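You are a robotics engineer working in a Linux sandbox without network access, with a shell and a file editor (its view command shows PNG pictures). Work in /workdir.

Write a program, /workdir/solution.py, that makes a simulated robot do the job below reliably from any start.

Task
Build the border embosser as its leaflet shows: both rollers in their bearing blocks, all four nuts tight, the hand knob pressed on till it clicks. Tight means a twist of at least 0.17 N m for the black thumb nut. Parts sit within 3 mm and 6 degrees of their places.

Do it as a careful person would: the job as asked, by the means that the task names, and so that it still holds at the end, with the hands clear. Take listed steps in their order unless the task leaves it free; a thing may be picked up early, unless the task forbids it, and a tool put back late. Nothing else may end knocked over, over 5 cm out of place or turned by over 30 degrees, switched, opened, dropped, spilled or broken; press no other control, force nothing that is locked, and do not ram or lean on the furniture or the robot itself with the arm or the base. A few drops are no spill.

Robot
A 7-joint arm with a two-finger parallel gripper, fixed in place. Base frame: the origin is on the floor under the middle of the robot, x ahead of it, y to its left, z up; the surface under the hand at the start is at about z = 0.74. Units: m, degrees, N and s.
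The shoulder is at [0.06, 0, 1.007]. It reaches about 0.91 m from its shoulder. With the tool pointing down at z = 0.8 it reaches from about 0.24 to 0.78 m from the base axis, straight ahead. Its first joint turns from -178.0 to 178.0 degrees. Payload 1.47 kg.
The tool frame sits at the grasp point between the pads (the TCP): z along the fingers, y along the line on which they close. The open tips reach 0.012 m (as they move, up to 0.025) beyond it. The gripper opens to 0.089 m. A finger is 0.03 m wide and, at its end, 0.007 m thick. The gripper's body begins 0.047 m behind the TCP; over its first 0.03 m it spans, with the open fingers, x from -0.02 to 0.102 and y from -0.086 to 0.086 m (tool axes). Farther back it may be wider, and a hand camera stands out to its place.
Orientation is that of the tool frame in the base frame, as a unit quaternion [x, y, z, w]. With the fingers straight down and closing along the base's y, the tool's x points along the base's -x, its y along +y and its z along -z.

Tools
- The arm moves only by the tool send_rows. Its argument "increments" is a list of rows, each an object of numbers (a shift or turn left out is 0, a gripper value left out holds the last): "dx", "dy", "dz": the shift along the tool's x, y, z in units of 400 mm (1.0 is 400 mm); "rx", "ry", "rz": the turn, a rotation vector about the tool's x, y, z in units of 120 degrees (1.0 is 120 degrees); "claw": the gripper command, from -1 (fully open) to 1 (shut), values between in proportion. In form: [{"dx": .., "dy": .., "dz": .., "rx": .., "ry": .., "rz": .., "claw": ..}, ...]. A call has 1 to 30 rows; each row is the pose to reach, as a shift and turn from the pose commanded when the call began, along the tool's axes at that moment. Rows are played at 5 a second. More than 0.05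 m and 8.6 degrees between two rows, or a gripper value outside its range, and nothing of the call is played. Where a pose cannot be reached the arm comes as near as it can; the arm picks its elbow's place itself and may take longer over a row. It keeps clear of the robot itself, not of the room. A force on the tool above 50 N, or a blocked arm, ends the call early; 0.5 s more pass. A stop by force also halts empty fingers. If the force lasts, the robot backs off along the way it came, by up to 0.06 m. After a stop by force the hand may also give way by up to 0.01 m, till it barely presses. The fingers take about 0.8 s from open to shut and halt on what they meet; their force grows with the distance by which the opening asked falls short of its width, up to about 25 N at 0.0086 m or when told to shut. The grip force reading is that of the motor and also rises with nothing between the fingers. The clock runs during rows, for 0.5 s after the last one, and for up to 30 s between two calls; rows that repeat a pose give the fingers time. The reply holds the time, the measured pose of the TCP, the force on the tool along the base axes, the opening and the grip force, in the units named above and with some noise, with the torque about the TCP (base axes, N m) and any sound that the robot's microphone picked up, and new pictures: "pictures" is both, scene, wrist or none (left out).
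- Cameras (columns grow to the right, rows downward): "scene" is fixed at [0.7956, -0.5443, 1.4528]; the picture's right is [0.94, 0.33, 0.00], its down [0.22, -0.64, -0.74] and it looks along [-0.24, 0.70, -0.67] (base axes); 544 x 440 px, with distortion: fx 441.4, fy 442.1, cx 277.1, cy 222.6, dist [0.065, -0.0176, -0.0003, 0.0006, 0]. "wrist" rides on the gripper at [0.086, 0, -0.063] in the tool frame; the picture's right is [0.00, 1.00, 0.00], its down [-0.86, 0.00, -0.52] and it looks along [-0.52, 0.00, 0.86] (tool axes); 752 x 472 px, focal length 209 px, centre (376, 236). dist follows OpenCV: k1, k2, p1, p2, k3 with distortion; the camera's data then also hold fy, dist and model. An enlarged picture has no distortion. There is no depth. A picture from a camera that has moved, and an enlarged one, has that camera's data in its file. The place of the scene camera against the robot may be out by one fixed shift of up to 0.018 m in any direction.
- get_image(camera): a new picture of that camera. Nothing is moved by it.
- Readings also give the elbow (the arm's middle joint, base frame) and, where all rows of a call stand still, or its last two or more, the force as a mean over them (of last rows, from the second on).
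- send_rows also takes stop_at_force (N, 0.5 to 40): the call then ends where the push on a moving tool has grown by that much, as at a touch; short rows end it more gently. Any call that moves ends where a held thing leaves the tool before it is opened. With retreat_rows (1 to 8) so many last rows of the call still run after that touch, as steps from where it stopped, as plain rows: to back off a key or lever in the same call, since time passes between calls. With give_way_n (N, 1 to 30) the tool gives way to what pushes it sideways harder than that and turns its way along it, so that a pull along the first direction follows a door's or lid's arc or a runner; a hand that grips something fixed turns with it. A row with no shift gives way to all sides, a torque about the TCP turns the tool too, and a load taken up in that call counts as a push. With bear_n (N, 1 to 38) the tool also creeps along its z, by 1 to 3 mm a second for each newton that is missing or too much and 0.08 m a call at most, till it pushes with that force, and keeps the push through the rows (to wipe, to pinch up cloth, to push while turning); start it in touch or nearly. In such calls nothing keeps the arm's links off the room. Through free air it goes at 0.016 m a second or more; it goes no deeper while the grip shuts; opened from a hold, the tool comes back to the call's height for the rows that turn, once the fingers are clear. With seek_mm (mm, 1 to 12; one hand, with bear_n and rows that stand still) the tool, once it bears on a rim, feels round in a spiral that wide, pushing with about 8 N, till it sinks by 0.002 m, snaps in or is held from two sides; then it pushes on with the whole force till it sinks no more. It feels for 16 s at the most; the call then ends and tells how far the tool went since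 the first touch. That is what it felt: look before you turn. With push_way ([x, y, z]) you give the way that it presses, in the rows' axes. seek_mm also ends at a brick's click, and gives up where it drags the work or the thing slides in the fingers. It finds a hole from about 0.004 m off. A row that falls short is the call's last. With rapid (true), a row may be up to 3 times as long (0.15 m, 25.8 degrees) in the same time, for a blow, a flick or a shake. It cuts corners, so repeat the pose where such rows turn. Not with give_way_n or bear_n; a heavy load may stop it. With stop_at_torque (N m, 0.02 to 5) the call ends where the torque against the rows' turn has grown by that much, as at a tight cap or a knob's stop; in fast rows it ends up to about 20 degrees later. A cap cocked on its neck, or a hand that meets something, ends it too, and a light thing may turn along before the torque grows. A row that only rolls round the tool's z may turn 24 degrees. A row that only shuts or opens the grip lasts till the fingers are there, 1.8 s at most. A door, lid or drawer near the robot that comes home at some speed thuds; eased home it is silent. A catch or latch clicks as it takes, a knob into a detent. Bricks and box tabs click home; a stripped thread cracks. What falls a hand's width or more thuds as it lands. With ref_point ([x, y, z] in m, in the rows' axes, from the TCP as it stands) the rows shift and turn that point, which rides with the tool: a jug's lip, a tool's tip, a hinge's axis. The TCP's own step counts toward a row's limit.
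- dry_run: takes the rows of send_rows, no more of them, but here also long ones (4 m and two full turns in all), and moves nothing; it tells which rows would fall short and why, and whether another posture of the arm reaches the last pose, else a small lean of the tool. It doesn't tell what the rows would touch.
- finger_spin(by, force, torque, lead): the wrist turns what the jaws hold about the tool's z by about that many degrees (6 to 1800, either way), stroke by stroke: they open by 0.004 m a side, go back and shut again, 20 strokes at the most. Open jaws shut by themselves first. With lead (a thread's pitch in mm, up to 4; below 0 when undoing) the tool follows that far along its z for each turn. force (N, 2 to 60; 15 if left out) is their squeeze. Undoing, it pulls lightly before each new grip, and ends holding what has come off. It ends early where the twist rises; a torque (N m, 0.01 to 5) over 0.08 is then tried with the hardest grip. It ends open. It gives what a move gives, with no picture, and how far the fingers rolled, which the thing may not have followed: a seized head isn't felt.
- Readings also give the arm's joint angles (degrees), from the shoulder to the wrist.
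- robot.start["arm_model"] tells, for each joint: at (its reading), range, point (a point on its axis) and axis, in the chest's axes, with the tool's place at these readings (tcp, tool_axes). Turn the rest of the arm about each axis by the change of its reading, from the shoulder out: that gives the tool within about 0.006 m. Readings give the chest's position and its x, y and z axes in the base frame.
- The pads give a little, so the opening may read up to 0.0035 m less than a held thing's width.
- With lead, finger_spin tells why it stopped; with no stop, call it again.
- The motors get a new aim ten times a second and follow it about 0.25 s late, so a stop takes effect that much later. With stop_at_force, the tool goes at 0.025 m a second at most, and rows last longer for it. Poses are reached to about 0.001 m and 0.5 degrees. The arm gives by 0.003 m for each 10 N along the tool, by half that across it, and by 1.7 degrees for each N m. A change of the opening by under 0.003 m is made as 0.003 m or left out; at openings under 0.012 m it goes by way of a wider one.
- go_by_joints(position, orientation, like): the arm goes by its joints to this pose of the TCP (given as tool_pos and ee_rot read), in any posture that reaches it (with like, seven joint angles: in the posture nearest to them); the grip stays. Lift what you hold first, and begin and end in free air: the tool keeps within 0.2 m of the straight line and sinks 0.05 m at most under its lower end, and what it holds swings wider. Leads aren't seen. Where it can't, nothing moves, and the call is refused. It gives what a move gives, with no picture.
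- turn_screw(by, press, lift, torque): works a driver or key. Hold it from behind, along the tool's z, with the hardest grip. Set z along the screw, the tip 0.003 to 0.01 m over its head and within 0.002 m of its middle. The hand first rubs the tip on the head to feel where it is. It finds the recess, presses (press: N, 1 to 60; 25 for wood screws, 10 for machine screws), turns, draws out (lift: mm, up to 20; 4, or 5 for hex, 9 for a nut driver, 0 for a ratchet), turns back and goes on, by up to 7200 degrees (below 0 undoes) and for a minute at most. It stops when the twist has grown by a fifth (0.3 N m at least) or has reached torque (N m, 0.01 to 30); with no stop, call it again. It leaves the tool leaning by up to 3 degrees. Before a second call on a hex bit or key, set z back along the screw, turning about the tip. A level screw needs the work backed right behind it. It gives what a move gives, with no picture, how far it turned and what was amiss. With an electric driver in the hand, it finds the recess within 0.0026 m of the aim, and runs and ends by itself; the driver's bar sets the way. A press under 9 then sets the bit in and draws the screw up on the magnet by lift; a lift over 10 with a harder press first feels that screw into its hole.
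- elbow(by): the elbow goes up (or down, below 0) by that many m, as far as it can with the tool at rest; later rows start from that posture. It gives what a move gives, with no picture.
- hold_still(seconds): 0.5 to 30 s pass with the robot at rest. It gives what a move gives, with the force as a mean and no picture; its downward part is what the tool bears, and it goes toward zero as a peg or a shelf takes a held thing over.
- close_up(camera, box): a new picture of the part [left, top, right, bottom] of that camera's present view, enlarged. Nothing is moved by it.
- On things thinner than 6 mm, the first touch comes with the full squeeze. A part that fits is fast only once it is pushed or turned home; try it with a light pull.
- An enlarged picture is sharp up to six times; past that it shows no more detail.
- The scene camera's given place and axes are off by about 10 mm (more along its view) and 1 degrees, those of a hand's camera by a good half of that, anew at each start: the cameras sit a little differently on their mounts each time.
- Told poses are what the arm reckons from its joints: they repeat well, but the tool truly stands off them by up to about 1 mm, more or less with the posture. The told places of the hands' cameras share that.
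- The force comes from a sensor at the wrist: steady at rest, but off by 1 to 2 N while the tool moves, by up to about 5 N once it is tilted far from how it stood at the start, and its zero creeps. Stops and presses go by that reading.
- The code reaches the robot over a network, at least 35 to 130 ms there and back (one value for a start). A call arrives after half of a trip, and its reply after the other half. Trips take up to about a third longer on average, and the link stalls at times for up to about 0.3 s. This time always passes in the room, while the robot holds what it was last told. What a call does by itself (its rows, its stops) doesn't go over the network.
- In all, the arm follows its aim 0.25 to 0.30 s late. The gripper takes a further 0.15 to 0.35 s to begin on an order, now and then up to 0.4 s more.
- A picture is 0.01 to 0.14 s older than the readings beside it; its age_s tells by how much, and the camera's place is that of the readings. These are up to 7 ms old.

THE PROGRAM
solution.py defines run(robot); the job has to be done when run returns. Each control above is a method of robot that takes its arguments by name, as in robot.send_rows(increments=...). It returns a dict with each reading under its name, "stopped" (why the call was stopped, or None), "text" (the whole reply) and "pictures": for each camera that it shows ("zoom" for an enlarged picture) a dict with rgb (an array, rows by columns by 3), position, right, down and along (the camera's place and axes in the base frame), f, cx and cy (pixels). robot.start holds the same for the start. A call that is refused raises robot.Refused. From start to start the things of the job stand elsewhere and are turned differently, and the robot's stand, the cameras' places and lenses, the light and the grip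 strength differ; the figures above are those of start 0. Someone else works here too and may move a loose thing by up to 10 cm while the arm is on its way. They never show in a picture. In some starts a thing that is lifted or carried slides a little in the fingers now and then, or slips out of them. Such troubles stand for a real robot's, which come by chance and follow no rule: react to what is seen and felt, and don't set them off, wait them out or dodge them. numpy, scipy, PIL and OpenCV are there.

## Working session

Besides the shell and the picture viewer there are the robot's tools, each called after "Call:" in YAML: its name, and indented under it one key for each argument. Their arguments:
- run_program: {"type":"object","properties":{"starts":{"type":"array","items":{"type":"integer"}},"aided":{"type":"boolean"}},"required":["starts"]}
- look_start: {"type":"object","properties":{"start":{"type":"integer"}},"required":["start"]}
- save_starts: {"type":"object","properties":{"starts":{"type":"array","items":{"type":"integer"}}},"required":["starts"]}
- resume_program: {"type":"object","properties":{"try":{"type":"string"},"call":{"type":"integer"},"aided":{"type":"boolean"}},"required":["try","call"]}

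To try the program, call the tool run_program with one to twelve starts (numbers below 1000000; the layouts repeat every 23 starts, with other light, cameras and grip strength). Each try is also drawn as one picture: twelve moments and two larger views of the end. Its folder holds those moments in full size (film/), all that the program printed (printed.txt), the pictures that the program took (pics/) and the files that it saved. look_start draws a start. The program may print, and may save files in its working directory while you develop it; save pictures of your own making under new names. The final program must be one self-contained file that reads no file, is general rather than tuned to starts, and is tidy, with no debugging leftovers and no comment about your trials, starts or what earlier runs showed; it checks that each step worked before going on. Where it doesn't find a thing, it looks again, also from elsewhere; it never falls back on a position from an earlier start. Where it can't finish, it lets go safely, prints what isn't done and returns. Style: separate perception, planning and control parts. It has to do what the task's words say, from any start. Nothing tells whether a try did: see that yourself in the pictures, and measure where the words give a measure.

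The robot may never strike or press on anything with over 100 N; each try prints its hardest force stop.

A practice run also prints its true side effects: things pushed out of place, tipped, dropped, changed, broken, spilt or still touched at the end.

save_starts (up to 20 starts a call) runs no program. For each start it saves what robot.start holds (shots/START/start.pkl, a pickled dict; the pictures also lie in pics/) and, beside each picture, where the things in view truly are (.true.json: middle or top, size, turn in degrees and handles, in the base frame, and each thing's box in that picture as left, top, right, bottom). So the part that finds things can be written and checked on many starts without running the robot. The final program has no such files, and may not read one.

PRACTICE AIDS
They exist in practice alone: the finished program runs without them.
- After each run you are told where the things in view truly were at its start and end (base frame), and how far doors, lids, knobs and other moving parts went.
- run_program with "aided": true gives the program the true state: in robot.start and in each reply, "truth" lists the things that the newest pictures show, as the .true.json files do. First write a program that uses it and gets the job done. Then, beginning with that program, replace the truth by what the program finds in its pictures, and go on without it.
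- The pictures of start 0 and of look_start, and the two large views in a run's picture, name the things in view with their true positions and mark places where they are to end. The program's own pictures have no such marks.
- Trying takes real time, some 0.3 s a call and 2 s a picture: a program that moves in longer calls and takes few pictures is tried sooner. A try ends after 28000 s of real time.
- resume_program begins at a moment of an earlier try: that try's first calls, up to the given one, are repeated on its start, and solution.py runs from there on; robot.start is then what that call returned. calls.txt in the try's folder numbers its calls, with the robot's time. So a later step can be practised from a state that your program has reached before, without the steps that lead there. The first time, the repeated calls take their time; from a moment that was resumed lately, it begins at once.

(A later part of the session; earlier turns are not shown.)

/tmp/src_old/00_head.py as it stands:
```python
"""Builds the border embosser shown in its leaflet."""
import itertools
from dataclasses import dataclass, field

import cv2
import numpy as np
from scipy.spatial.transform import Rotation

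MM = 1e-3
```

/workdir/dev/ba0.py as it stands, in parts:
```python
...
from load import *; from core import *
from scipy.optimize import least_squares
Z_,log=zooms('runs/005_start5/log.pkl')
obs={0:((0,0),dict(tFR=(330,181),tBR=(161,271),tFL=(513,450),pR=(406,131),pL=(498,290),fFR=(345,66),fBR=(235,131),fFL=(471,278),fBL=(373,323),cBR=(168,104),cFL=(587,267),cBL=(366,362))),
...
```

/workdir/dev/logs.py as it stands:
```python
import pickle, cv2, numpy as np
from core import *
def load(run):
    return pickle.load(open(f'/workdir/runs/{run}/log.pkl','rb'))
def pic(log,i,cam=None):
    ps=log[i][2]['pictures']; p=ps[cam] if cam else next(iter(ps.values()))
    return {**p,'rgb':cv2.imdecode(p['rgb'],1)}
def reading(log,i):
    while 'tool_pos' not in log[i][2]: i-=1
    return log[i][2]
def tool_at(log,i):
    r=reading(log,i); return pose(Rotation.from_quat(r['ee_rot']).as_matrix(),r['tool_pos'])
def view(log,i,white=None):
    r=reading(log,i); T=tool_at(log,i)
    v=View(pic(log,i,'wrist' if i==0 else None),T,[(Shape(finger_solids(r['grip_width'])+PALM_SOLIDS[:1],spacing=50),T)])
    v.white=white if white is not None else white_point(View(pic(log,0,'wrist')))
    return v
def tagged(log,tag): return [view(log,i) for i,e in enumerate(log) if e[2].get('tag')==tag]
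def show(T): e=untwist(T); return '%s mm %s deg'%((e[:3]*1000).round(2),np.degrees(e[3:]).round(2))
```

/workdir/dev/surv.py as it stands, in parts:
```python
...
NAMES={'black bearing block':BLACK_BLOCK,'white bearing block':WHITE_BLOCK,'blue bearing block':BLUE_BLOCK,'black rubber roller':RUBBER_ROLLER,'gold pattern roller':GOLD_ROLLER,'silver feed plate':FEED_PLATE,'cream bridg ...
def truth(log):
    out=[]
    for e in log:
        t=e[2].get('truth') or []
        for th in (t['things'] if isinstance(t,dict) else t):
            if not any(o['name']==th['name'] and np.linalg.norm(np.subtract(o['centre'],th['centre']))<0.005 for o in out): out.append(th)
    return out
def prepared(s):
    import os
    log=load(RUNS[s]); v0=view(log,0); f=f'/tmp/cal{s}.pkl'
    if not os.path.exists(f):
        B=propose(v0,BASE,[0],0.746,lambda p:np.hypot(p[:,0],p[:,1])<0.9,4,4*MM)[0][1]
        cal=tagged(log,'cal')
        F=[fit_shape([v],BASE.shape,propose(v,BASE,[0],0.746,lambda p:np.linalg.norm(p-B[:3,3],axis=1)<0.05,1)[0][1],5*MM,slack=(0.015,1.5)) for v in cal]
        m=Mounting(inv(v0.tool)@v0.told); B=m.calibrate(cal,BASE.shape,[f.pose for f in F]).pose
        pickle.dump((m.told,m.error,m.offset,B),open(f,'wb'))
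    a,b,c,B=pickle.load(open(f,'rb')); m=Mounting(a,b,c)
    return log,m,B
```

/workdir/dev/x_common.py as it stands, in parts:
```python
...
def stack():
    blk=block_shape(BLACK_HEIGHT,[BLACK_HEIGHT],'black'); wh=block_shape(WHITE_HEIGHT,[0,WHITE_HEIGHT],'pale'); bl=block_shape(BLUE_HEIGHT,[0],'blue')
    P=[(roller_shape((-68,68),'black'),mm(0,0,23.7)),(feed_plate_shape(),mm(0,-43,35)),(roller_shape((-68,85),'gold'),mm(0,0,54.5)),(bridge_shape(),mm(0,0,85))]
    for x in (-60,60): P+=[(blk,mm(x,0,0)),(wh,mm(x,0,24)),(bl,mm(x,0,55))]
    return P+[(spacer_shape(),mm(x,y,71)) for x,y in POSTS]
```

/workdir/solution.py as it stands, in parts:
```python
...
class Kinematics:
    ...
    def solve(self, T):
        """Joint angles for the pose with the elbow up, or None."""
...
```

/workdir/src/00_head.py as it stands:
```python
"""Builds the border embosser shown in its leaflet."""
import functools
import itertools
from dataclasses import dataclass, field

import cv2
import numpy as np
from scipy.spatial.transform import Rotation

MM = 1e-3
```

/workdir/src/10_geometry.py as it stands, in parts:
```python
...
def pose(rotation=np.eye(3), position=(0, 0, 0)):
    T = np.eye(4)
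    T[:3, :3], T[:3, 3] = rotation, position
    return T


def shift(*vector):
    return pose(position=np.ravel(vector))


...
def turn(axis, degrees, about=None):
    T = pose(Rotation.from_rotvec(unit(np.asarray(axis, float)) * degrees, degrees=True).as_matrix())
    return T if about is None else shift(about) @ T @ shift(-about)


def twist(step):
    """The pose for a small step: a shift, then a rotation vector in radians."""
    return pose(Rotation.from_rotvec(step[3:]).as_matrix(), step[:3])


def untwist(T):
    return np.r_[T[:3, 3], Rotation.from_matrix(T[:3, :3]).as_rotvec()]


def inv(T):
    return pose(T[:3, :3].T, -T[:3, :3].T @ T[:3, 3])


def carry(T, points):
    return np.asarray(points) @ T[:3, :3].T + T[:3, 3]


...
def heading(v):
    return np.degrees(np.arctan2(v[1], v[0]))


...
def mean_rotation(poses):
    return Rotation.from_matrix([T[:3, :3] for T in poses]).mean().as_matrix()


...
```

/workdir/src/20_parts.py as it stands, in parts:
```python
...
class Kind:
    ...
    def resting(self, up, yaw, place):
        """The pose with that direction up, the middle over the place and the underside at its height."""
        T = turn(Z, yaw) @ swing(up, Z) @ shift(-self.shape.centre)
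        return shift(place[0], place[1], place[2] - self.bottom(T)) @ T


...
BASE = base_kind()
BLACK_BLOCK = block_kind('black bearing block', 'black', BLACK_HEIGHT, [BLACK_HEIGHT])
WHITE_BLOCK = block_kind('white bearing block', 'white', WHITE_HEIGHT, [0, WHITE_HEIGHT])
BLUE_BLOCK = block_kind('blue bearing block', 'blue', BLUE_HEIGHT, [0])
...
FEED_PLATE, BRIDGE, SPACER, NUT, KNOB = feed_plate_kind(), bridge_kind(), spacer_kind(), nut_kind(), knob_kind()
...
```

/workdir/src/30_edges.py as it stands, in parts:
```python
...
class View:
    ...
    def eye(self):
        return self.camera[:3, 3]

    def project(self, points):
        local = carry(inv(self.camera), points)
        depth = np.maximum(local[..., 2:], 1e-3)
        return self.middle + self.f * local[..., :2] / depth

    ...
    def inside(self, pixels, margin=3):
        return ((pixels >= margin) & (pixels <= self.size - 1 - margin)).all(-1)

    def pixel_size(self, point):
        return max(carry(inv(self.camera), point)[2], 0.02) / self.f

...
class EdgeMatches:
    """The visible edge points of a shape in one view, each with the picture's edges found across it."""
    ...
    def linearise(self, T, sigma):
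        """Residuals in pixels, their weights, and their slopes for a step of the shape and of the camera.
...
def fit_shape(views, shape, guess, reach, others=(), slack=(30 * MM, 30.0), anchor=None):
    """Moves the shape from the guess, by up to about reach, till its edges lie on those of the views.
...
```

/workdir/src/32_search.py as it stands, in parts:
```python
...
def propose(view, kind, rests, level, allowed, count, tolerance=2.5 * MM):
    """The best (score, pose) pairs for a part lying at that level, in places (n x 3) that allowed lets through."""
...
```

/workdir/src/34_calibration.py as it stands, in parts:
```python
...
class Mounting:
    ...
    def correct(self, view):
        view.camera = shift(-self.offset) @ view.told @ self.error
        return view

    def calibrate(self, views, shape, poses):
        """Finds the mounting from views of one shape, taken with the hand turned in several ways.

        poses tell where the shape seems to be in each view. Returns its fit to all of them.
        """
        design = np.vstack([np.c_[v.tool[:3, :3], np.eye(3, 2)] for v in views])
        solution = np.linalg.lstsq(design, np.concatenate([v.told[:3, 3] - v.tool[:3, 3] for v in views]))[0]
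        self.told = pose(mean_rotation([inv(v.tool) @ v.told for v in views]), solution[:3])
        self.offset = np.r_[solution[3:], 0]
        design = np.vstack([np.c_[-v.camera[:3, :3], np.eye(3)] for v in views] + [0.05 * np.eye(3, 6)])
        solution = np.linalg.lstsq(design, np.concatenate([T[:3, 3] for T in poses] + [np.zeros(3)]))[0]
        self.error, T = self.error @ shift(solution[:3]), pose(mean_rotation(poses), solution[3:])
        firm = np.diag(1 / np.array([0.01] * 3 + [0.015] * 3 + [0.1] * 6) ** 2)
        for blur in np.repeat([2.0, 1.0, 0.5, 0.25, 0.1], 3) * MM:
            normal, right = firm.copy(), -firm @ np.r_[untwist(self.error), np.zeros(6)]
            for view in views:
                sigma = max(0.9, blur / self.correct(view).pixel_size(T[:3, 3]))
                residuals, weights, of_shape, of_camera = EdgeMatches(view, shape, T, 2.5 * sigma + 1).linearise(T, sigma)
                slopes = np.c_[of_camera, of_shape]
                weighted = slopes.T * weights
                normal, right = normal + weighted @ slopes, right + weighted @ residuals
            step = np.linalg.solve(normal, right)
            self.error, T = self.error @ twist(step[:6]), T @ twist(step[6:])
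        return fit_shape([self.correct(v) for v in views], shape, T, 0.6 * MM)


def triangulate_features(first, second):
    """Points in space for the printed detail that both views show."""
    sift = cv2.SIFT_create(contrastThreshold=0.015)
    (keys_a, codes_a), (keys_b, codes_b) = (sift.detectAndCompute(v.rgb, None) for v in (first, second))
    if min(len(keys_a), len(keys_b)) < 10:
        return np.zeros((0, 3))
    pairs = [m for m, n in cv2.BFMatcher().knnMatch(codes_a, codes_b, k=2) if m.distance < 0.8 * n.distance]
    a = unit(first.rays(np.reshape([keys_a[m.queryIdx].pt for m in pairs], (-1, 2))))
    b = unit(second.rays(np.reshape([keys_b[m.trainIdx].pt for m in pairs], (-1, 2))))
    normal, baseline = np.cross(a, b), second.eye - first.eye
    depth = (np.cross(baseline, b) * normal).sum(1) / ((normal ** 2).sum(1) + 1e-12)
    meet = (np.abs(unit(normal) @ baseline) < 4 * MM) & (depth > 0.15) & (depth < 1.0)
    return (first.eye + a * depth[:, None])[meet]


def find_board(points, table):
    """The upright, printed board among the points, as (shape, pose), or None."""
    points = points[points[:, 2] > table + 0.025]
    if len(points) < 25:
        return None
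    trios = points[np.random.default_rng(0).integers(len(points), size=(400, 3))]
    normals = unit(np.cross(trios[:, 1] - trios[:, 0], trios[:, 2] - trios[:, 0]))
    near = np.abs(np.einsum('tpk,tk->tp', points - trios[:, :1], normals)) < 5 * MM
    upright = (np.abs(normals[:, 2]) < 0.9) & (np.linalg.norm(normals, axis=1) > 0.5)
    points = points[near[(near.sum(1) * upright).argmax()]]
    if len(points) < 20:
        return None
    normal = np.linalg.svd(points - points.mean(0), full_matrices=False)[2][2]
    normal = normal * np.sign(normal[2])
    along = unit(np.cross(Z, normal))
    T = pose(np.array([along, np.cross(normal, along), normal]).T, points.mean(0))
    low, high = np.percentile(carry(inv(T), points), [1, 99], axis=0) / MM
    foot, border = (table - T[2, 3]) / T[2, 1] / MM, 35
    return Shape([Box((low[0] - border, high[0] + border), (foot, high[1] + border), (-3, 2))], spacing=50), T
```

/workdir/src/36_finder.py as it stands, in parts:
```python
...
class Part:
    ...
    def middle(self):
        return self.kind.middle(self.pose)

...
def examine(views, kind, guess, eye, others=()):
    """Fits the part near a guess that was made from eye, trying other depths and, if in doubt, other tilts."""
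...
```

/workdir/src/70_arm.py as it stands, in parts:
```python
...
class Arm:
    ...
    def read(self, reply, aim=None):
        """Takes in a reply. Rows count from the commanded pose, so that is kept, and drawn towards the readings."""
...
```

```bash
cd /workdir/dev; cat x_common.py x2.py x3.py x4.py
```

```text
E5=twist(np.r_[np.array([-5.392,1.562,3.0491])*MM,np.radians([-0.3434,0.1597,0.2467])])
def at(x,y,z,yaw=0): return shift(x,y,z)@turn(Z,yaw)
def mm(x,y,z): return shift(x*MM,y*MM,z*MM)
def show(T): e=untwist(T); return '%s mm %s deg'%((e[:3]*1000).round(2),np.degrees(e[3:]).round(2))
MOUNT=pose(np.array([[0,1,0],[-0.8562,0,-0.5167],[-0.5167,0,0.8562]]).T,(0.0862,0,-0.0645))
class X5:
    def __init__(s,robot):
        s.r=Recorder(robot); s.a=Arm.__new__(Arm); s.a.robot=s.r
        if 'arm_model' in robot.start: s.a.kinematics=Kinematics(robot.start)
        else: s.a.kinematics=Kinematics(_pk.load(open('/workdir/shots/5/start.pkl','rb')))
        s.a.read(robot.start)
        s.base=base_shape(); s.B=at(0.4813,0.3096,0.7607,-45); s.placed=[]
    def look(s,pts,margin=8):
        c=carry(inv(s.a.pose@MOUNT@E5),pts); u=np.array([376,236])+208.6*c[:,:2]/c[:,2:]
        lo=np.maximum(u.min(0)-margin,0); hi=np.minimum(u.max(0)+margin,[752,472])
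        o=s.r.close_up(camera='wrist',box=[int(lo[0]),int(lo[1]),int(hi[0]),int(hi[1])])
        v=View(o['pictures']['zoom'],E5); v.screens=[(Shape(hand_solids(s.a.opening)[:8],spacing=50),s.a.pose)]
        return v
    def say(s,t): a=s.a; print('  ',t,'call',s.r.n,'F',a.force,'M',a.reply['moment'],'w',a.opening,a.reply['grip_force'],a.stopped,'t',a.reply['time_s'])
    def pick(s,shape,guess,G,width,round_=False):
        a=s.a; K=a.kinematics
        G=min([G,turn(Z,180)@G],key=lambda g:abs(K.roll(guess@g))) if not round_ else G
        a.travel(guess@G@mm(0,0,-45),0.93,width+0.016)
        f=fit_shape([s.look(carry(guess,shape.corners))],shape,guess,3*MM,slack=(0.01,5)); T=f.pose
        print('pick',show(inv(guess)@T),'sup %.2f'%f.support)
        if round_: T=pose(guess[:3,:3],T[:3,3])
        a.glide(T@G@mm(0,0,-20)); a.probe(T@G,6); s.say('down '+show(inv(T@G)@a.pose))
        a.set_fingers(0); s.say('shut'); H=inv(a.pose)@T
        a.glide(shift(0,0,0.03)@a.pose); s.say('lifted')
        return H
    def place(s,shape,H,seat,entry,width,syms,round_=False,extra=1.0,release=True):
        a=s.a; K=a.kinematics
        seat=min([seat@q for q in syms],key=lambda t:abs(K.roll(s.B@t@inv(H))))
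        above=mm(0,0,entry+8)@pose(seat[:3,:3],seat[:3,3]*[1,1,0])
        a.travel(s.B@above@inv(H),0.93); s.say('above '+show(inv(s.B@above@inv(H))@a.pose))
        vb=s.look(np.vstack([carry(s.B,s.base.corners),carry(a.pose@H,shape.corners)]))
        vh=s.look(carry(a.pose@H,shape.corners),14)
        fh=fit_shape([vh,vb],shape,a.pose@H,3*MM,slack=(0.005,4))
        fb=fit_shape([vb,vh],s.base,s.B,1.5*MM,others=[(shape,fh.pose)]+[(q,s.B@t) for q,t in s.placed],slack=(0.003,0.3))
        print('in hand',show(inv(a.pose@H)@fh.pose),'sup %.2f'%fh.support,'| base',show(inv(s.B)@fb.pose),'sup %.2f'%fb.support)
        Hn=inv(a.pose)@fh.pose
        if round_: Hn=pose(H[:3,:3],Hn[:3,3]+(Hn[:3,:3]-H[:3,:3])@shape.centre)
        H=Hn; B=fb.pose
        t=B@mm(0,0,-5)@above@inv(H); a.glide(t); e1=show(inv(t)@a.pose); n=s.r.n; a.settle(t); s.say('aligned '+e1+' -> '+show(inv(t)@a.pose)+' in %d'%(s.r.n-n))
        t=B@mm(0,0,-14)@above@inv(H); ok=a.probe(t,5); s.say('entered '+show(inv(t)@a.pose))
        if ok:
            t=B@mm(0,0,-extra)@seat@inv(H); a.probe(t,5,10*MM); s.say('seated '+show(inv(B@seat@inv(H))@a.pose))
        if not release: return H
        a.set_fingers(width+0.008); s.say('open')
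        a.glide(shift(0,0,max(0.03,0.91-a.pose[2,3]))@a.pose); s.say('away')
        f=fit_shape([s.look(carry(B@seat,shape.corners),14)],shape,B@seat,2*MM,others=[(s.base,B)]+[(q,B@t) for q,t in s.placed],slack=(0.005,4))
        print('placed',show(inv(B@seat)@f.pose),'sup %.2f'%f.support)
        s.placed.append((shape,seat))
def grip(x,y,z,yaw): return mm(x,y,z)@turn(Z,yaw)@TOOL_DOWN
HALF=[np.eye(4),turn(Z,180)]
def stack():
    blk=block_shape(BLACK_HEIGHT,[BLACK_HEIGHT],'black'); wh=block_shape(WHITE_HEIGHT,[0,WHITE_HEIGHT],'pale'); bl=block_shape(BLUE_HEIGHT,[0],'blue')
    P=[(roller_shape((-68,68),'black'),mm(0,0,23.7)),(feed_plate_shape(),mm(0,-43,35)),(roller_shape((-68,85),'gold'),mm(0,0,54.5)),(bridge_shape(),mm(0,0,85))]
    for x in (-60,60): P+=[(blk,mm(x,0,0)),(wh,mm(x,0,24)),(bl,mm(x,0,55))]
    return P+[(spacer_shape(),mm(x,y,71)) for x,y in POSTS]
def run(robot):
    s=X5(robot); a=s.a
    blk=block_shape(BLACK_HEIGHT,[BLACK_HEIGHT],'black')
    s.placed=[(blk,mm(-60,0,0)),(blk,mm(60,0,0)),(roller_shape((-68,68),'black'),mm(0,0,23.7)),(feed_plate_shape(),mm(0,-43,35))]
    try:
        a.glide(shift(0,0,0.03)@a.pose); P0=a.pose.copy(); cmd=np.eye(4)
        def step(d,n=2):
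            nonlocal cmd
            a.read(s.r.send_rows(increments=[dict(dx=d[0]/400,dy=d[1]/400,dz=d[2]/400)]*n)); cmd=cmd@mm(*d)
            print('cmd',(cmd[:3,3]*1000).round(2),'err',show(inv(P0@cmd)@a.pose),a.joints)
        for k in range(3): step((0,0,0))
        for k in range(5): step((0.3,0,0))
        for k in range(3): step((-0.3,0,0))
        for k in range(4): step((0,0,2))
        step((0,0,0),10); step((0,5,0)); step((0,-5,0));  step((0,0,-8),6)
        sh=block_shape(WHITE_HEIGHT,[0,WHITE_HEIGHT],'pale'); G=grip(0,0,WHITE_HEIGHT+12,90)
        for g,x in ((at(0.237,0.449,0.7465,-45),-60),(at(0.315,0.527,0.7465,-45),60)):
            s.place(sh,s.pick(sh,g,G,0.016),mm(x,0,23.7),104,0.016,HALF)
        sh=roller_shape((-68,85),'gold'); G=grip(0,0,18,180)
        s.place(sh,s.pick(sh,at(0.6476,0.110,0.7608,-45),G,0.03,True),mm(0,0,54.2),104+15,0.03,HALF[:1])
        sh=block_shape(BLUE_HEIGHT,[0],'blue'); G=grip(0,0,BLUE_HEIGHT+13,90)
        for g,x in ((at(0.3697,0.474,0.7465,-45),-60),(at(0.267,0.314,0.7465,-65),60)):
            s.place(sh,s.pick(sh,g,G,0.016),mm(x,0,54.2),104,0.016,HALF)
        sh=spacer_shape()
        for (g,yaw),(x,y) in zip((((0.648,-0.021,0.7465),180),((0.5408,0.0418,0.7465),180),((0.585,-0.052,0.7465),130),((0.673,-0.107,0.7405),180)),POSTS):
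            s.place(sh,s.pick(sh,at(*g,yaw),grip(0,0,28,0),0.016,True),mm(x,y,70),104,0.016,[turn(Z,-90)],True)
        sh=bridge_shape()
        s.place(sh,s.pick(sh,at(0.1626,0.3753,0.7545,-45),grip(0,0,28,0),0.024),mm(0,0,84),104,0.024,HALF)
    finally: s.r.save()
def run(robot):
    s=X5(robot); a=s.a; s.placed=stack()
    try:
        sh=nut_shape()
        for k,(g,(x,y)) in enumerate(zip(((0.4821,0.0769,0.7464),(0.468,0.016,0.7464)),POSTS)):
            H=s.place(sh,s.pick(sh,at(*g,150),grip(0,0,33.5,0),0.025,True),mm(x,y,93),104,0.025,[turn(Z,-90)],True,release=False)
            pts=carry(s.B@mm(x,y,93),sh.corners)
            def where(t):
                v=s.look(pts,14); f=fit_shape([v],sh,a.pose@H,2*MM,slack=(0.003,3)); print(t,'nut',show(inv(s.B@mm(x,y,93)@turn(Z,-90))@f.pose),'%.2f'%f.support,'tool',show(inv(s.B@mm(x,y,93)@turn(Z,-90))@a.pose@H)); print('   ',[t for t in a.reply['text'].split('\n') if t.split(':')[0] not in('time_s','tool_pos','ee_rot','joint angles','elbow','chest position','chest axes')])
            where('on post')
            for n in range(4):
                a.read(s.r.finger_spin(by=360 if n==0 else 1800,force=15,torque=0.22,lead=1.0)); where('spun t=%s'%a.reply['time_s'])
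                if a.stopped or 'twist' in a.reply['text']: break
            a.glide(shift(0,0,0.04)@a.pose)
    finally: s.r.save()
def run(robot):
    s=X5(robot); a=s.a; s.placed=stack()
    try:
        sh=knob_shape(); G=grip(17,0,17,180)
        H=s.pick(sh,at(0.3995,0.1461,0.7685,-45),G,0.045,True)
        gold,gT=s.placed[2]
        a.travel(s.B@mm(110,0,54.5+45)@inv(H),0.93)
        vb=s.look(np.vstack([carry(s.B,s.base.corners),carry(a.pose@H,sh.corners)]))
        vs=s.look(carry(s.B,np.array([[60,-35,54],[60,35,54],[90,0,40],[90,0,75]])*MM))
        fh=fit_shape([vb],sh,a.pose@H,2*MM,slack=(0.005,3)); print('in hand',show(inv(a.pose@H)@fh.pose),fh.support)
        oth=[(sh,fh.pose)]+[(q,s.B@t) for q,t in s.placed]
        fb=fit_shape([vb,vs],s.base,s.B,1.5*MM,others=oth,slack=(0.003,0.3)); print('base',show(inv(s.B)@fb.pose),fb.support)
        fg=fit_shape([vs,vb],gold,fb.pose@gT,1.5*MM,others=oth[:3]+oth[4:],slack=((0.003,0.001,0.001),0.2)); print('gold',show(inv(fb.pose@gT)@fg.pose),fg.support)
        H=inv(a.pose)@fh.pose; S=pose(fb.pose[:3,:3],fg.pose[:3,3])
        a.glide(S@mm(96,0,0)@inv(H)); a.glide(S@mm(90,0,0)@inv(H)); a.settle(S@mm(90,0,0)@inv(H))
        s.look(carry(a.pose@H,sh.corners),30)
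        x=90
        for k in range(16):
            a.read(s.r.send_rows(increments=[dict(dx=-1.5/400)]*3)); x-=1.5
            print(x,show(inv(S)@a.pose@H),'F',S[:3,:3].T@np.array(a.reply.get('mean force',a.force)),a.reply.get('heard'),a.stopped)
            if a.reply.get('heard'): break
        s.look(carry(a.pose@H,sh.corners),30)
        a.set_fingers(0.06); a.glide(shift(0,0,0.06)@a.pose)
        s.look(np.vstack([carry(s.B,s.base.corners),carry(a.pose@H,sh.corners)]))
        a.travel(s.B@mm(60,-20,160)@turn(Z,-90)@TOOL_DOWN,0.93); s.look(carry(s.B,np.array([[30,-45,54],[30,45,54],[110,0,30],[110,0,85]])*MM))
    finally: s.r.save()
```

```bash
cd /workdir; ls runs; cat runs/007_start5/printed.txt | cut -c1-220 | tail -42; ls runs/009*; cut -c1-420 runs/009*/printed.txt | tail -30
```

```text
002_start7
003_start7
004_start0
005_start5
006_start5
007_start5
008_start5
009_start5
010_start0
010_start2
011_start1
011_start10
011_start11
011_start3
011_start4
011_start5
011_start6
011_start7
011_start8
011_start9
   aligned [ 0.48 -0.1   0.48] mm [ 0.1  -0.11 -0.16] deg -> [-0.86 -0.01 -0.32] mm [ 0.01  0.1  -0.05] deg in 3 call 138 F [ 0.3 -0.8  0.4] M [0.13, 0.05, 0.01] w 0.0156 28.0 None t 314.4
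   entered [0.58 0.15 0.08] mm [ 0.06 -0.   -0.05] deg call 139 F [ 0.4 -0.2 -0.1] M [0.04, 0.06, 0.01] w 0.0156 27.6 None t 315.6
   seated [-0.34  0.1  -1.42] mm [ 0.06 -0.   -0.05] deg call 140 F [ 0.2 -0.6  0.9] M [0.07, 0.07, 0.01] w 0.0156 27.9 stopped in row 4: the force on the tool changed by as much as was asked; the commanded pose now lies
   open call 141 F [ 0.4 -0.5  0.2] M [0.08, 0.07, 0.02] w 0.0243 0.0 None t 319.4
   away call 142 F [ 0.3 -0.2  0.2] M [0.03, 0.05, 0.0] w 0.0243 0.0 None t 320.8
placed [ 0.35 -0.13  1.2 ] mm [-0.09 -0.3   0.01] deg sup 0.90
pick [-2.37 -0.51  0.84] mm [0.01 0.13 0.01] deg sup 0.95
   down [-0.3  -0.1  -0.26] mm [-0.21  0.35  0.41] deg call 147 F [ 0.4 -0.4  0.3] M [0.07, 0.06, 0.02] w 0.0325 0.1 None t 329.4
   shut call 148 F [ 0.4 -0.4  0.6] M [0.06, 0.06, 0.02] w 0.0148 28.1 None t 331.0
   lifted call 149 F [ 0.  -0.3  0.5] M [0.05, 0.0, 0.01] w 0.0148 27.8 None t 332.3
   above [-1.11 -0.78 -1.35] mm [0.46 0.24 0.03] deg call 150 F [ 0.2 -0.2  0.1] M [0.05, 0.03, 0.01] w 0.0148 28.0 None t 337.7
in hand [-0.76  0.32 -0.03] mm [-0.16  0.32 -0.  ] deg sup 0.93 | base [ 0.51 -0.48  0.13] mm [-0.23 -0.26  0.07] deg sup 0.68
   aligned [ 0.54  0.68 -0.09] mm [-0.24 -0.17 -0.48] deg -> [-0.46  0.12  0.91] mm [0.14 0.11 0.1 ] deg in 3 call 156 F [ 0.3 -0.4  0.1] M [0.07, 0.05, 0.01] w 0.0148 27.6 None t 342.3
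   entered [-0.06  0.15 -0.09] mm [0.14 0.11 0.1 ] deg call 157 F [ 0.3 -0.2  0.3] M [0.05, 0.05, 0.02] w 0.0148 27.9 None t 343.6
   seated [ 0.55  0.09 -0.59] mm [-0.18 -0.02  0.14] deg call 158 F [ 0.5 -1.2  3.1] M [0.07, 0.06, 0.01] w 0.0148 28.1 None t 345.6
   open call 159 F [ 0.1 -0.3  0.2] M [0.06, 0.02, 0.01] w 0.0239 0.0 None t 347.2
   away call 160 F [ 0.2 -0.2  0.4] M [0.04, 0.03, 0.01] w 0.0239 0.0 None t 348.7
placed [ 0.78 -0.65  0.2 ] mm [-0.06 -0.3   0.02] deg sup 0.94
pick [-1.44  1.55  0.62] mm [0.15 0.18 0.05] deg sup 0.95
   down [0.46 0.75 0.22] mm [0.   0.11 0.34] deg call 165 F [ 0.  -0.5  0.7] M [0.09, 0.01, 0.01] w 0.0319 0.1 None t 356.4
   shut call 166 F [ 0.1 -0.5  0.7] M [0.09, 0.02, 0.02] w 0.0148 27.6 None t 358.3
   lifted call 167 F [ 0.5 -0.4  0.2] M [0.07, 0.08, 0.02] w 0.0148 28.2 None t 359.5
   above [-0.32 -0.36  0.17] mm [ 0.11 -0.07 -0.27] deg call 168 F [0.1 0.  0.2] M [0.01, 0.01, 0.01] w 0.0148 28.0 None t 364.2
in hand [-0.32  1.23  0.31] mm [ 0.11  0.21 -0.  ] deg sup 0.91 | base [0.37 0.38 0.49] mm [ 0.17 -0.23  0.09] deg sup 0.69
   aligned [-0.02  0.16 -0.23] mm [0.01 0.24 0.34] deg -> [-0.02  0.02  0.07] mm [0.01 0.24 0.34] deg in 3 call 174 F [ 0.3 -0.5  0. ] M [0.08, 0.05, 0.01] w 0.0148 27.5 None t 368.8
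   entered [ 0.52 -0.02  0.28] mm [ 0.34 -0.24 -0.17] deg call 175 F [ 0.3 -0.3  0.3] M [0.06, 0.05, 0.01] w 0.0148 28.1 None t 370.1
   seated [-0.55 -0.41 -0.73] mm [-0.37 -0.04 -0.18] deg call 176 F [ 0.6 -0.4  0.7] M [0.06, 0.07, 0.01] w 0.0148 27.9 stopped in row 4: the force on the tool changed by as much as was asked; the commanded pose now lies
   open call 177 F [ 0.4 -0.3  0.1] M [0.05, 0.06, 0.02] w 0.0236 0.1 None t 373.8
   away call 178 F [ 0.2 -0.3  0.2] M [0.06, 0.04, 0.01] w 0.0236 0.1 None t 375.3
placed [ 0.94 -0.45  0.65] mm [-0.14 -0.22  0.03] deg sup 0.92
pick [1.3  1.11 0.07] mm [ 0.14 -0.12 -0.  ] deg sup 0.90
   down [ 1.17  0.73 -0.44] mm [0.18 0.23 0.02] deg call 183 F [0.2 0.  0. ] M [0.03, 0.04, 0.01] w 0.0395 0.1 None t 383.8
   shut call 184 F [ 0.2 -2.   4.4] M [-0.14, -0.06, -0.02] w 0.0239 28.1 None t 385.6
   lifted call 185 F [ 0.2 -0.1 -1.1] M [0.03, 0.03, 0.01] w 0.0239 27.4 None t 386.9
   above [ 0.18 -0.38 -1.06] mm [-0.05  0.09 -0.1 ] deg call 187 F [ 0.  -0.2 -1.1] M [0.05, 0.0, 0.02] w 0.0239 27.5 None t 395.5
in hand [-0.8   0.01  0.3 ] mm [0.13 0.04 0.09] deg sup 0.80 | base [0.84 0.15 0.49] mm [ 0.03 -0.22  0.18] deg sup 0.74
   aligned [-0.29 -0.27  0.32] mm [ 0.14  0.14 -0.01] deg -> [-0.22 -0.62  0.32] mm [-0.2  -0.09 -0.01] deg in 3 call 193 F [ 0.2 -0.1 -0.8] M [0.02, 0.03, 0.01] w 0.0239 28.3 None t 400.2
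   entered [ 0.18  0.22 -0.48] mm [ 0.29  0.2  -0.01] deg call 194 F [ 0.2 -0.3 -1. ] M [0.07, 0.07, 0.01] w 0.0239 27.9 None t 401.4
   seated [-0.01 -0.62 -0.67] mm [ 0.01 -0.18  0.1 ] deg call 195 F [-0.1 -0.3  3. ] M [0.06, 0.12, -0.02] w 0.0239 27.7 None t 402.9
   open call 196 F [ 0.3 -0.2  0. ] M [0.04, 0.04, 0.01] w 0.0325 0.1 None t 404.5
   away call 197 F [0.2 0.1 0.5] M [0.0, 0.03, 0.01] w 0.0325 0.0 None t 405.8
placed [-0.23 -0.96  0.07] mm [ 0.   -0.36 -0.11] deg sup 0.84
calls.txt
film
film.png
log.pkl
pics
printed.txt
solution.py
pick [ 0.89  0.28 -0.59] mm [-2.38 -1.25  0.02] deg sup 0.62
   down [-0.28  0.77  0.01] mm [-0.02  0.26 -0.08] deg call 4 F [ 0.6 -0.4  0.5] M [0.07, 0.09, 0.02] w 0.0612 0.1 None t 412.2
   shut call 5 F [-0.1 -0.4  0.3] M [0.06, 0.02, 0.02] w 0.0445 27.7 None t 414.0
   lifted call 6 F [ 0.2 -0.3 -0.2] M [0.06, 0.04, 0.01] w 0.0445 27.0 None t 415.3
in hand [ 0.74 -0.26  0.71] mm [ 0.03 -0.72  0.19] deg 0.7354244260953426
base [-0.7  -0.55 -0.58] mm [ 0.06 -0.01 -0.08] deg 0.6663324349917339
gold [0. 0. 0.] mm [0. 0. 0.] deg 0.0
88.5 [88.46  0.06 -0.37] mm [-0.   -0.2  -0.24] deg F [ 0.0068  0.1765 -0.2902] None None
87.0 [87.9   0.77 -0.37] mm [-0.   -0.2  -0.24] deg F [ 0.3036  0.3185 -0.1404] None None
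85.5 [86.55  0.27  0.13] mm [-0.   -0.2  -0.24] deg F [ 0.1057  0.219  -0.2903] None None
84.0 [84.29  0.69  0.03] mm [-0.   -0.2  -0.24] deg F [ 0.4737 -0.0209 -0.3201] None None
82.5 [83.02  0.12 -0.07] mm [-0.   -0.2  -0.24] deg F [ 0.325   0.1698 -0.3502] None None
81.0 [82.17  0.83 -0.07] mm [-0.   -0.2  -0.24] deg F [ 0.184  -0.127   0.0101] None None
79.5 [80.61  0.4  -0.07] mm [-0.   -0.2  -0.24] deg F [ 0.2828  0.0003 -0.1101] None None
78.0 [78.49  0.68 -0.37] mm [-0.   -0.2  -0.24] deg F [ 0.2475 -0.021  -0.12  ] None None
76.5 [77.08  0.4  -0.17] mm [-0.   -0.2  -0.24] deg F [ 0.4174 -0.0911  0.26  ] None None
75.0 [75.8   0.11 -0.37] mm [-0.   -0.2  -0.24] deg F [0.5722 0.4183 0.2994] None None
73.5 [73.54  0.25 -0.47] mm [-0.   -0.2  -0.24] deg F [0.6008 0.2489 0.4996] None None
72.0 [72.83  0.67 -0.27] mm [-0.   -0.2  -0.24] deg F [ 0.5024 -0.218   0.4101] None None
70.5 [71.56  0.25 -0.37] mm [-0.   -0.2  -0.24] deg F [ 0.976  -0.0975  0.1199] None None
69.0 [69.76  0.71  0.33] mm [ 0.03 -0.56 -0.09] deg F [ 2.1076 -0.2226  0.6499] snap None
```

```bash
cd /workdir/dev; cat > t1.py <<'E'
from surv import *
log,m,B=prepared(5)
v=[m.correct(v) for v in tagged(log,'leaf')]
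sh,T=find_board(triangulate_features(*v),0.74)
xs,ys=np.meshgrid(np.arange(sh.low[0],sh.high[0],0.0005),np.arange(sh.high[1],sh.low[1],-0.0005))
px=v[0].project(carry(T,np.stack([xs,ys,0*xs],-1))).astype(np.float32)
cv2.imwrite('/workdir/view/m.png',cv2.remap(v[0].rgb[:,:,::-1],px[...,0],px[...,1],cv2.INTER_CUBIC))
E
python3 t1.py; ls ../runs/00[2-4]*/pics | head -60; ls ../view
```

```text
../runs/002_start7/pics:
000_scene.json
000_scene.png
000_wrist.json
000_wrist.png
001_zoom.json
001_zoom.png

../runs/003_start7/pics:
000_scene.json
000_scene.png
000_wrist.json
000_wrist.png
001_zoom.json
001_zoom.png
002_zoom.json
002_zoom.png
003_zoom.json
003_zoom.png
004_zoom.json
004_zoom.png
005_zoom.json
005_zoom.png
006_zoom.json
006_zoom.png
007_zoom.json
007_zoom.png
008_zoom.json
008_zoom.png
009_zoom.json
009_zoom.png
010_zoom.json
010_zoom.png
011_zoom.json
011_zoom.png
012_zoom.json
012_zoom.png
013_zoom.json
013_zoom.png
014_zoom.json
014_zoom.png

../runs/004_start0/pics:
000_scene.json
000_scene.png
000_wrist.json
000_wrist.png
001_scene.json
001_scene.png
001_wrist.json
001_wrist.png
002_zoom.json
002_zoom.png
003_zoom.json
003_zoom.png
004_wrist.json
004_wrist.png
005_zoom.json
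005_zoom.png
006_wrist.json
leaf.png
m.png
m2.png
parts.png
scenes.png
```

View /workdir/view/m.png

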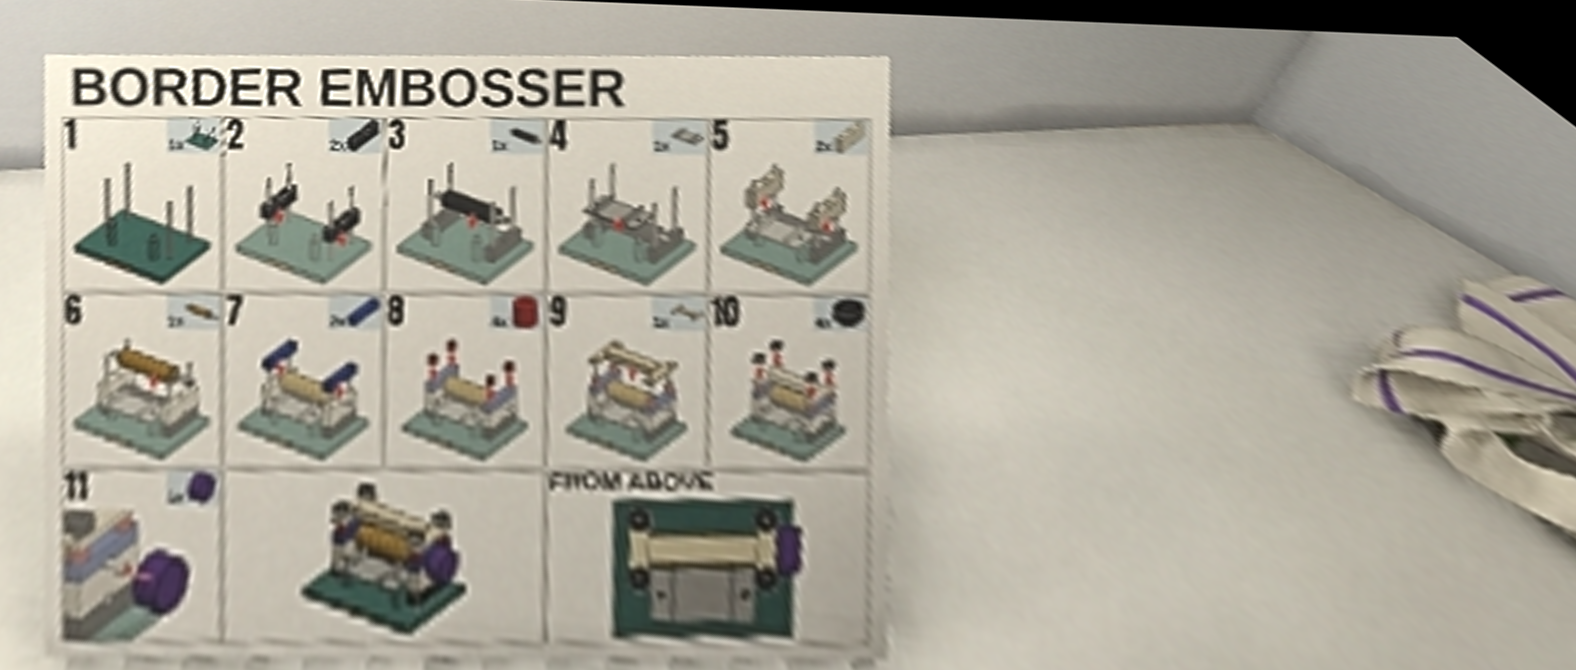

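```bash
cd /workdir; python3 - <<'E'
p='src/34_calibration.py'; s=open(p).read()
s=s.replace('''    points = points[near[(near.sum(1) * upright).argmax()]]
    if len(points) < 20:
        return None
''','''    points = points[near[(near.sum(1) * upright).argmax()]]
    points = points[(np.linalg.norm(points - points[:, None], axis=2) < 0.08).sum(1) > 3]
    if len(points) < 20:
        return None
    groups = connected_components(np.linalg.norm(points - points[:, None], axis=2) < 0.1)[1]
    points = points[groups == np.bincount(groups).argmax()]
''')
a=s.index('    def calibrate'); b=s.index('def triangulate_features')
s=s[:a]+'''    def estimate(self, views, poses):
        """Finds the mounting roughly, from where one thing seems to be with the hand turned in several ways.

        Returns the thing's pose.
        """
        design = np.vstack([np.c_[v.tool[:3, :3], np.eye(3, 2)] for v in views])
        solution = np.linalg.lstsq(design, np.concatenate([v.told[:3, 3] - v.tool[:3, 3] for v in views]))[0]
        self.told = pose(mean_rotation([inv(v.tool) @ v.told for v in views]), solution[:3])
        self.offset = np.r_[solution[3:], 0]
        design = np.vstack([np.c_[-v.camera[:3, :3], np.eye(3)] for v in views] + [0.05 * np.eye(3, 6)])
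        solution = np.linalg.lstsq(design, np.concatenate([T[:3, 3] for T in poses] + [np.zeros(3)]))[0]
        self.error = self.error @ shift(solution[:3])
        return pose(mean_rotation(poses), solution[3:])

    def refine(self, views, shape, T, height=None):
        """Adjusts the mounting and the pose of a level shape, at that height if known, till all views agree."""
        firm = 1 / np.array([0.01] * 3 + [0.015] * 3 + [0.1, 0.1, 0.1 if height is None else 0.03 * MM,
                                                        0.001, 0.001, 0.1]) ** 2
        for blur in np.repeat([2.0, 1.0, 0.5, 0.25, 0.1], 3) * MM:
            level = shift(T[0, 3], T[1, 3], T[2, 3] if height is None else height) @ turn(Z, heading(T[:3, 0]))
            normal, right = np.diag(firm), -firm * np.r_[untwist(self.error), untwist(inv(level) @ T)]
            for view in views:
                sigma = max(0.9, blur / self.correct(view).pixel_size(T[:3, 3]))
                residuals, weights, of_shape, of_camera = EdgeMatches(view, shape, T, 2.5 * sigma + 1).linearise(T, sigma)
                slopes = np.c_[of_camera, of_shape]
                weighted = slopes.T * weights
                normal, right = normal + weighted @ slopes, right + weighted @ residuals
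            step = np.linalg.solve(normal, right)
            self.error, T = self.error @ twist(step[:6]), T @ twist(step[6:])
        return fit_shape([self.correct(v) for v in views], shape, T, 0.6 * MM, slack=(MM, 0.1))


'''+s[b:]
open(p,'w').write(s)
p='src/00_head.py'; s=open(p).read()
s=s.replace('from scipy.spatial','from scipy.sparse.csgraph import connected_components\nfrom scipy.spatial'); open(p,'w').write(s)
E
cd dev; cat > t1.py <<'E'
from surv import *
for s in range(12):
    log,m,B=prepared(s)
    cal=[m.correct(v) for v in tagged(log,'cal')]
    tr=truth(log); F=pickle.load(open(f'/tmp/found{s}.pkl','rb')) if s in (0,1,2,3,4,7) else []
    def errs():
        t=[m.correct(v) for v in tagged(log,'tile')]; E=[]
        for th in tr:
            k=NAMES[th['name']]
            if k in(SPACER,NUT,BLACK_BLOCK,WHITE_BLOCK,BLUE_BLOCK) and th['tilt']==0:
                T=k.resting(Z,th['yaw'],[*th['centre'][:2],th['foot_top_z'][0]])
                vs=[v for v in t if v.inside(v.project(k.middle(T)),0)]
                p=examine(vs,k,T,vs[0].eye)
                if p.belief>0.6: E.append(p.middle-th['centre'])
        E=np.array(E)*1000; return '%s +- %s'%(E.mean(0).round(1),E.std(0).round(1))
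    e0=errs()
    f=m.refine(cal,BASE.shape,B,0.760)
    sh,T=find_board(triangulate_features(*[m.correct(v) for v in tagged(log,'leaf')]),0.74)
    print(s,'z %.1f -> %.1f'%(B[2,3]*1000,f.pose[2,3]*1000),'%.2f'%f.support,e0,'->',errs(),'board',(sh.high-sh.low)[:2].round(2))
E
python3 t1.py
```

```text
0 z 760.8 -> 760.1 0.68 [-0.3 -0.3  0.3] +- [0.6 0.4 0.7] -> [-0.2 -0.2 -0.3] +- [0.4 0.4 0.6] board [0.46 0.34]
1 z 761.2 -> 760.2 0.72 [-1.  -0.7  1.1] +- [0.3 0.3 0.6] -> [-0.5 -0.5  0.1] +- [0.3 0.3 0.5] board [0.46 0.34]
2 z 762.5 -> 760.5 0.66 [-1.2 -0.7  4. ] +- [0.4 0.4 0.9] -> [-0.4 -0.3  2. ] +- [0.4 0.4 0.7] board [0.46 0.34]
3 z 760.6 -> 760.1 0.66 [-1.4 -0.2  1.6] +- [0.5 1.1 0.6] -> [-1.2 -0.2  1. ] +- [0.4 1.  0.6] board [0.46 0.34]
4 z 761.5 -> 760.2 0.70 [-0.9 -1.4  2. ] +- [0.7 0.5 0.7] -> [-0.5 -0.9  0.7] +- [0.4 0.7 0.9] board [0.46 0.33]
5 z 760.6 -> 760.1 0.73 [ 0.6 -0.2  0.1] +- [0.6 1.1 0.6] -> [ 0.6 -0.  -0.5] +- [0.5 1.1 0.6] board [0.45 0.33]
6 z 760.3 -> 760.0 0.74 [-0.5  0.4  0.4] +- [0.5 0.3 0.3] -> [-0.3  0.6  0.3] +- [0.5 0.3 0.3] board [0.46 0.34]
7 z 760.6 -> 760.1 0.67 [ 0.3 -0.6  0.5] +- [0.5 0.3 0.9] -> [ 0.4 -0.5 -0.1] +- [0.6 0.3 0.8] board [0.45 0.33]
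8 z 761.2 -> 760.3 0.72 [-0.2  0.1  1.6] +- [0.3 0.5 0.6] -> [0.1 0.3 0.3] +- [0.3 0.4 0.5] board [0.46 0.33]
9 z 761.5 -> 760.3 0.65 [0.5 1.9 1.3] +- [1.2 0.3 0.8] -> [ 0.4  1.7 -0.1] +- [0.7 0.4 0.7] board [0.46 0.34]
10 z 760.9 -> 760.2 0.74 [-0.2 -0.5  1.1] +- [0.2 0.5 0.6] -> [ 0.  -0.4  0.3] +- [0.2 0.5 0.5] board [0.45 0.33]
11 z 763.0 -> 760.6 0.64 [-1.9  0.3  3.6] +- [0.3 1.1 0.5] -> [-1.3  1.   0.8] +- [0.4 1.2 0.5] board [0.46 0.34]
```

```bash
cd /workdir; python3 - <<'E'
p='src/34_calibration.py'; s=open(p).read()
a=s.index('    def estimate'); b=s.index('def triangulate_features')
s=s[:a]+'''    def calibrate(self, views, fits, height):
        """Finds the mounting from fits of one level thing, at that height, seen with the hand turned in several ways.

        Returns the thing's pose.
        """
        def place(x):
            return shift(x[6], x[7], height) @ turn(Z, x[8])

        def misfit(x):
            misses = [weight @ untwist(inv(place(x)) @ shift(-self.offset) @ view.told @ twist(x[:6]) @ seen)
                      for view, seen, weight in zip(views, seen_from_camera, weights)]
            return np.concatenate(misses + [x[:3] / (6 * MM), x[3:6] / np.radians(0.7)])

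        design = np.vstack([np.c_[v.tool[:3, :3], np.eye(3, 2)] for v in views])
        solution = np.linalg.lstsq(design, np.concatenate([v.told[:3, 3] - v.tool[:3, 3] for v in views]))[0]
        self.told = pose(mean_rotation([inv(v.tool) @ v.told for v in views]), solution[:3])
        self.offset = np.r_[solution[3:], 0]
        seen_from_camera = [inv(view.camera) @ fit.pose for view, fit in zip(views, fits)]
        arm_spread = np.diag([0.4 * MM] * 3 + [np.radians(0.05)] * 3) ** 2
        weights = [np.linalg.inv(np.linalg.cholesky(fit.spread + arm_spread)) for fit in fits]
        first = fits[0].pose
        x = least_squares(misfit, np.r_[np.zeros(6), first[:2, 3], heading(first[:3, 0])], loss='soft_l1', f_scale=2).x
        self.error = twist(x[:6])
        return place(x)


'''+s[b:]
open(p,'w').write(s)
p='src/00_head.py'; s=open(p).read()
s=s.replace('from scipy.sparse','from scipy.optimize import least_squares\nfrom scipy.sparse'); open(p,'w').write(s)
E
cd dev; python3 - <<'E'
s=open('surv.py').read()
a=s.index("        F=[fit_shape"); b=s.index("        pickle.dump")
s=s[:a]+'''        F=[fit_shape([v],BASE.shape,propose(v,BASE,[0],0.746,lambda p:np.linalg.norm(p-B[:3,3],axis=1)<0.05,1)[0][1],5*MM,slack=(0.015,1.5)) for v in cal]
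        F=[fit_shape([v],BASE.shape,q.pose,1.5*MM,slack=(0.015,1.5)) for v,q in zip(cal,F)]
        m=Mounting(inv(v0.tool)@v0.told); B=m.calibrate(cal,F,0.760)
        print([round(float(q.support),2) for q in F],[show(inv(B)@m.correct(v).told@m.error@inv(v.told)@q.pose) for v,q in zip(cal,F)][:0],show(m.error))
'''+s[b:]
open('surv.py','w').write(s)
s=open('t1.py').read()
s=s[:s.index("    f=m.refine")]+"    print(s,e0)\n"
open('t1.py','w').write(s)
E
rm /tmp/cal*.pkl; python3 t1.py
```

```text
[0.74, 0.72, 0.69, 0.68] [] [-1.08 -2.86  8.33] mm [ 0.17  0.25 -0.37] deg
0 [-0.1  0.  -0.1] +- [0.5 0.4 0.6]
[0.77, 0.76, 0.72, 0.74] [] [-4.45  0.83  4.53] mm [ 0.39 -0.14 -0.44] deg
1 [-0.5 -0.2  0.3] +- [0.6 0.4 0.5]
[0.79, 0.78, 0.74, 0.75] [] [-0.18  9.99  6.39] mm [ 0.46  0.83 -0.23] deg
2 [-0.2 -0.   1.5] +- [0.8 0.5 0.6]
[0.71, 0.71, 0.65, 0.63] [] [-4.44  5.2  -8.29] mm [0.35 0.04 0.18] deg
3 [-1.3 -0.1  1. ] +- [0.4 1.  0.6]
[0.78, 0.77, 0.73, 0.75] [] [ 3.66 -2.56 -3.92] mm [-0.16 -0.51 -0.46] deg
4 [-0.4 -0.6  1.3] +- [0.8 0.9 1.6]
[0.76, 0.77, 0.73, 0.75] [] [-5.44  1.22  3.73] mm [-0.36  0.22  0.09] deg
5 [ 0.8  0.  -0.4] +- [0.9 1.  0.7]
[0.78, 0.79, 0.75, 0.77] [] [ 5.76  4.13 -9.98] mm [ 0.01  0.59 -0.29] deg
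6 [-0.4  0.4  0.2] +- [0.4 0.3 0.4]
[0.74, 0.74, 0.68, 0.7] [] [-3.23  0.58  1.94] mm [ 0.21  0.28 -0.25] deg
7 [ 0.4 -0.4  0. ] +- [0.4 0.3 0.8]
[0.78, 0.78, 0.73, 0.76] [] [-0.09  2.17 -2.58] mm [-0.32 -0.28 -0.11] deg
8 [0.1 0.5 0.8] +- [1.  0.6 1.6]
[0.72, 0.73, 0.61, 0.68] [] [0.35 5.14 5.34] mm [-0.02 -0.05 -0.16] deg
9 [ 0.8  2.2 -0. ] +- [1.3 0.4 1. ]
[0.77, 0.79, 0.75, 0.77] [] [-3.65  2.85  1.46] mm [-0.3  -0.1  -0.33] deg
10 [ 0.  -0.1  0.3] +- [0.3 0.5 0.7]
[0.76, 0.78, 0.71, 0.76] [] [-2.83  3.97  3.17] mm [0.64 0.14 0.2 ] deg
11 [-0.9  2.1 -0.3] +- [1.6 2.1 3.1]
```

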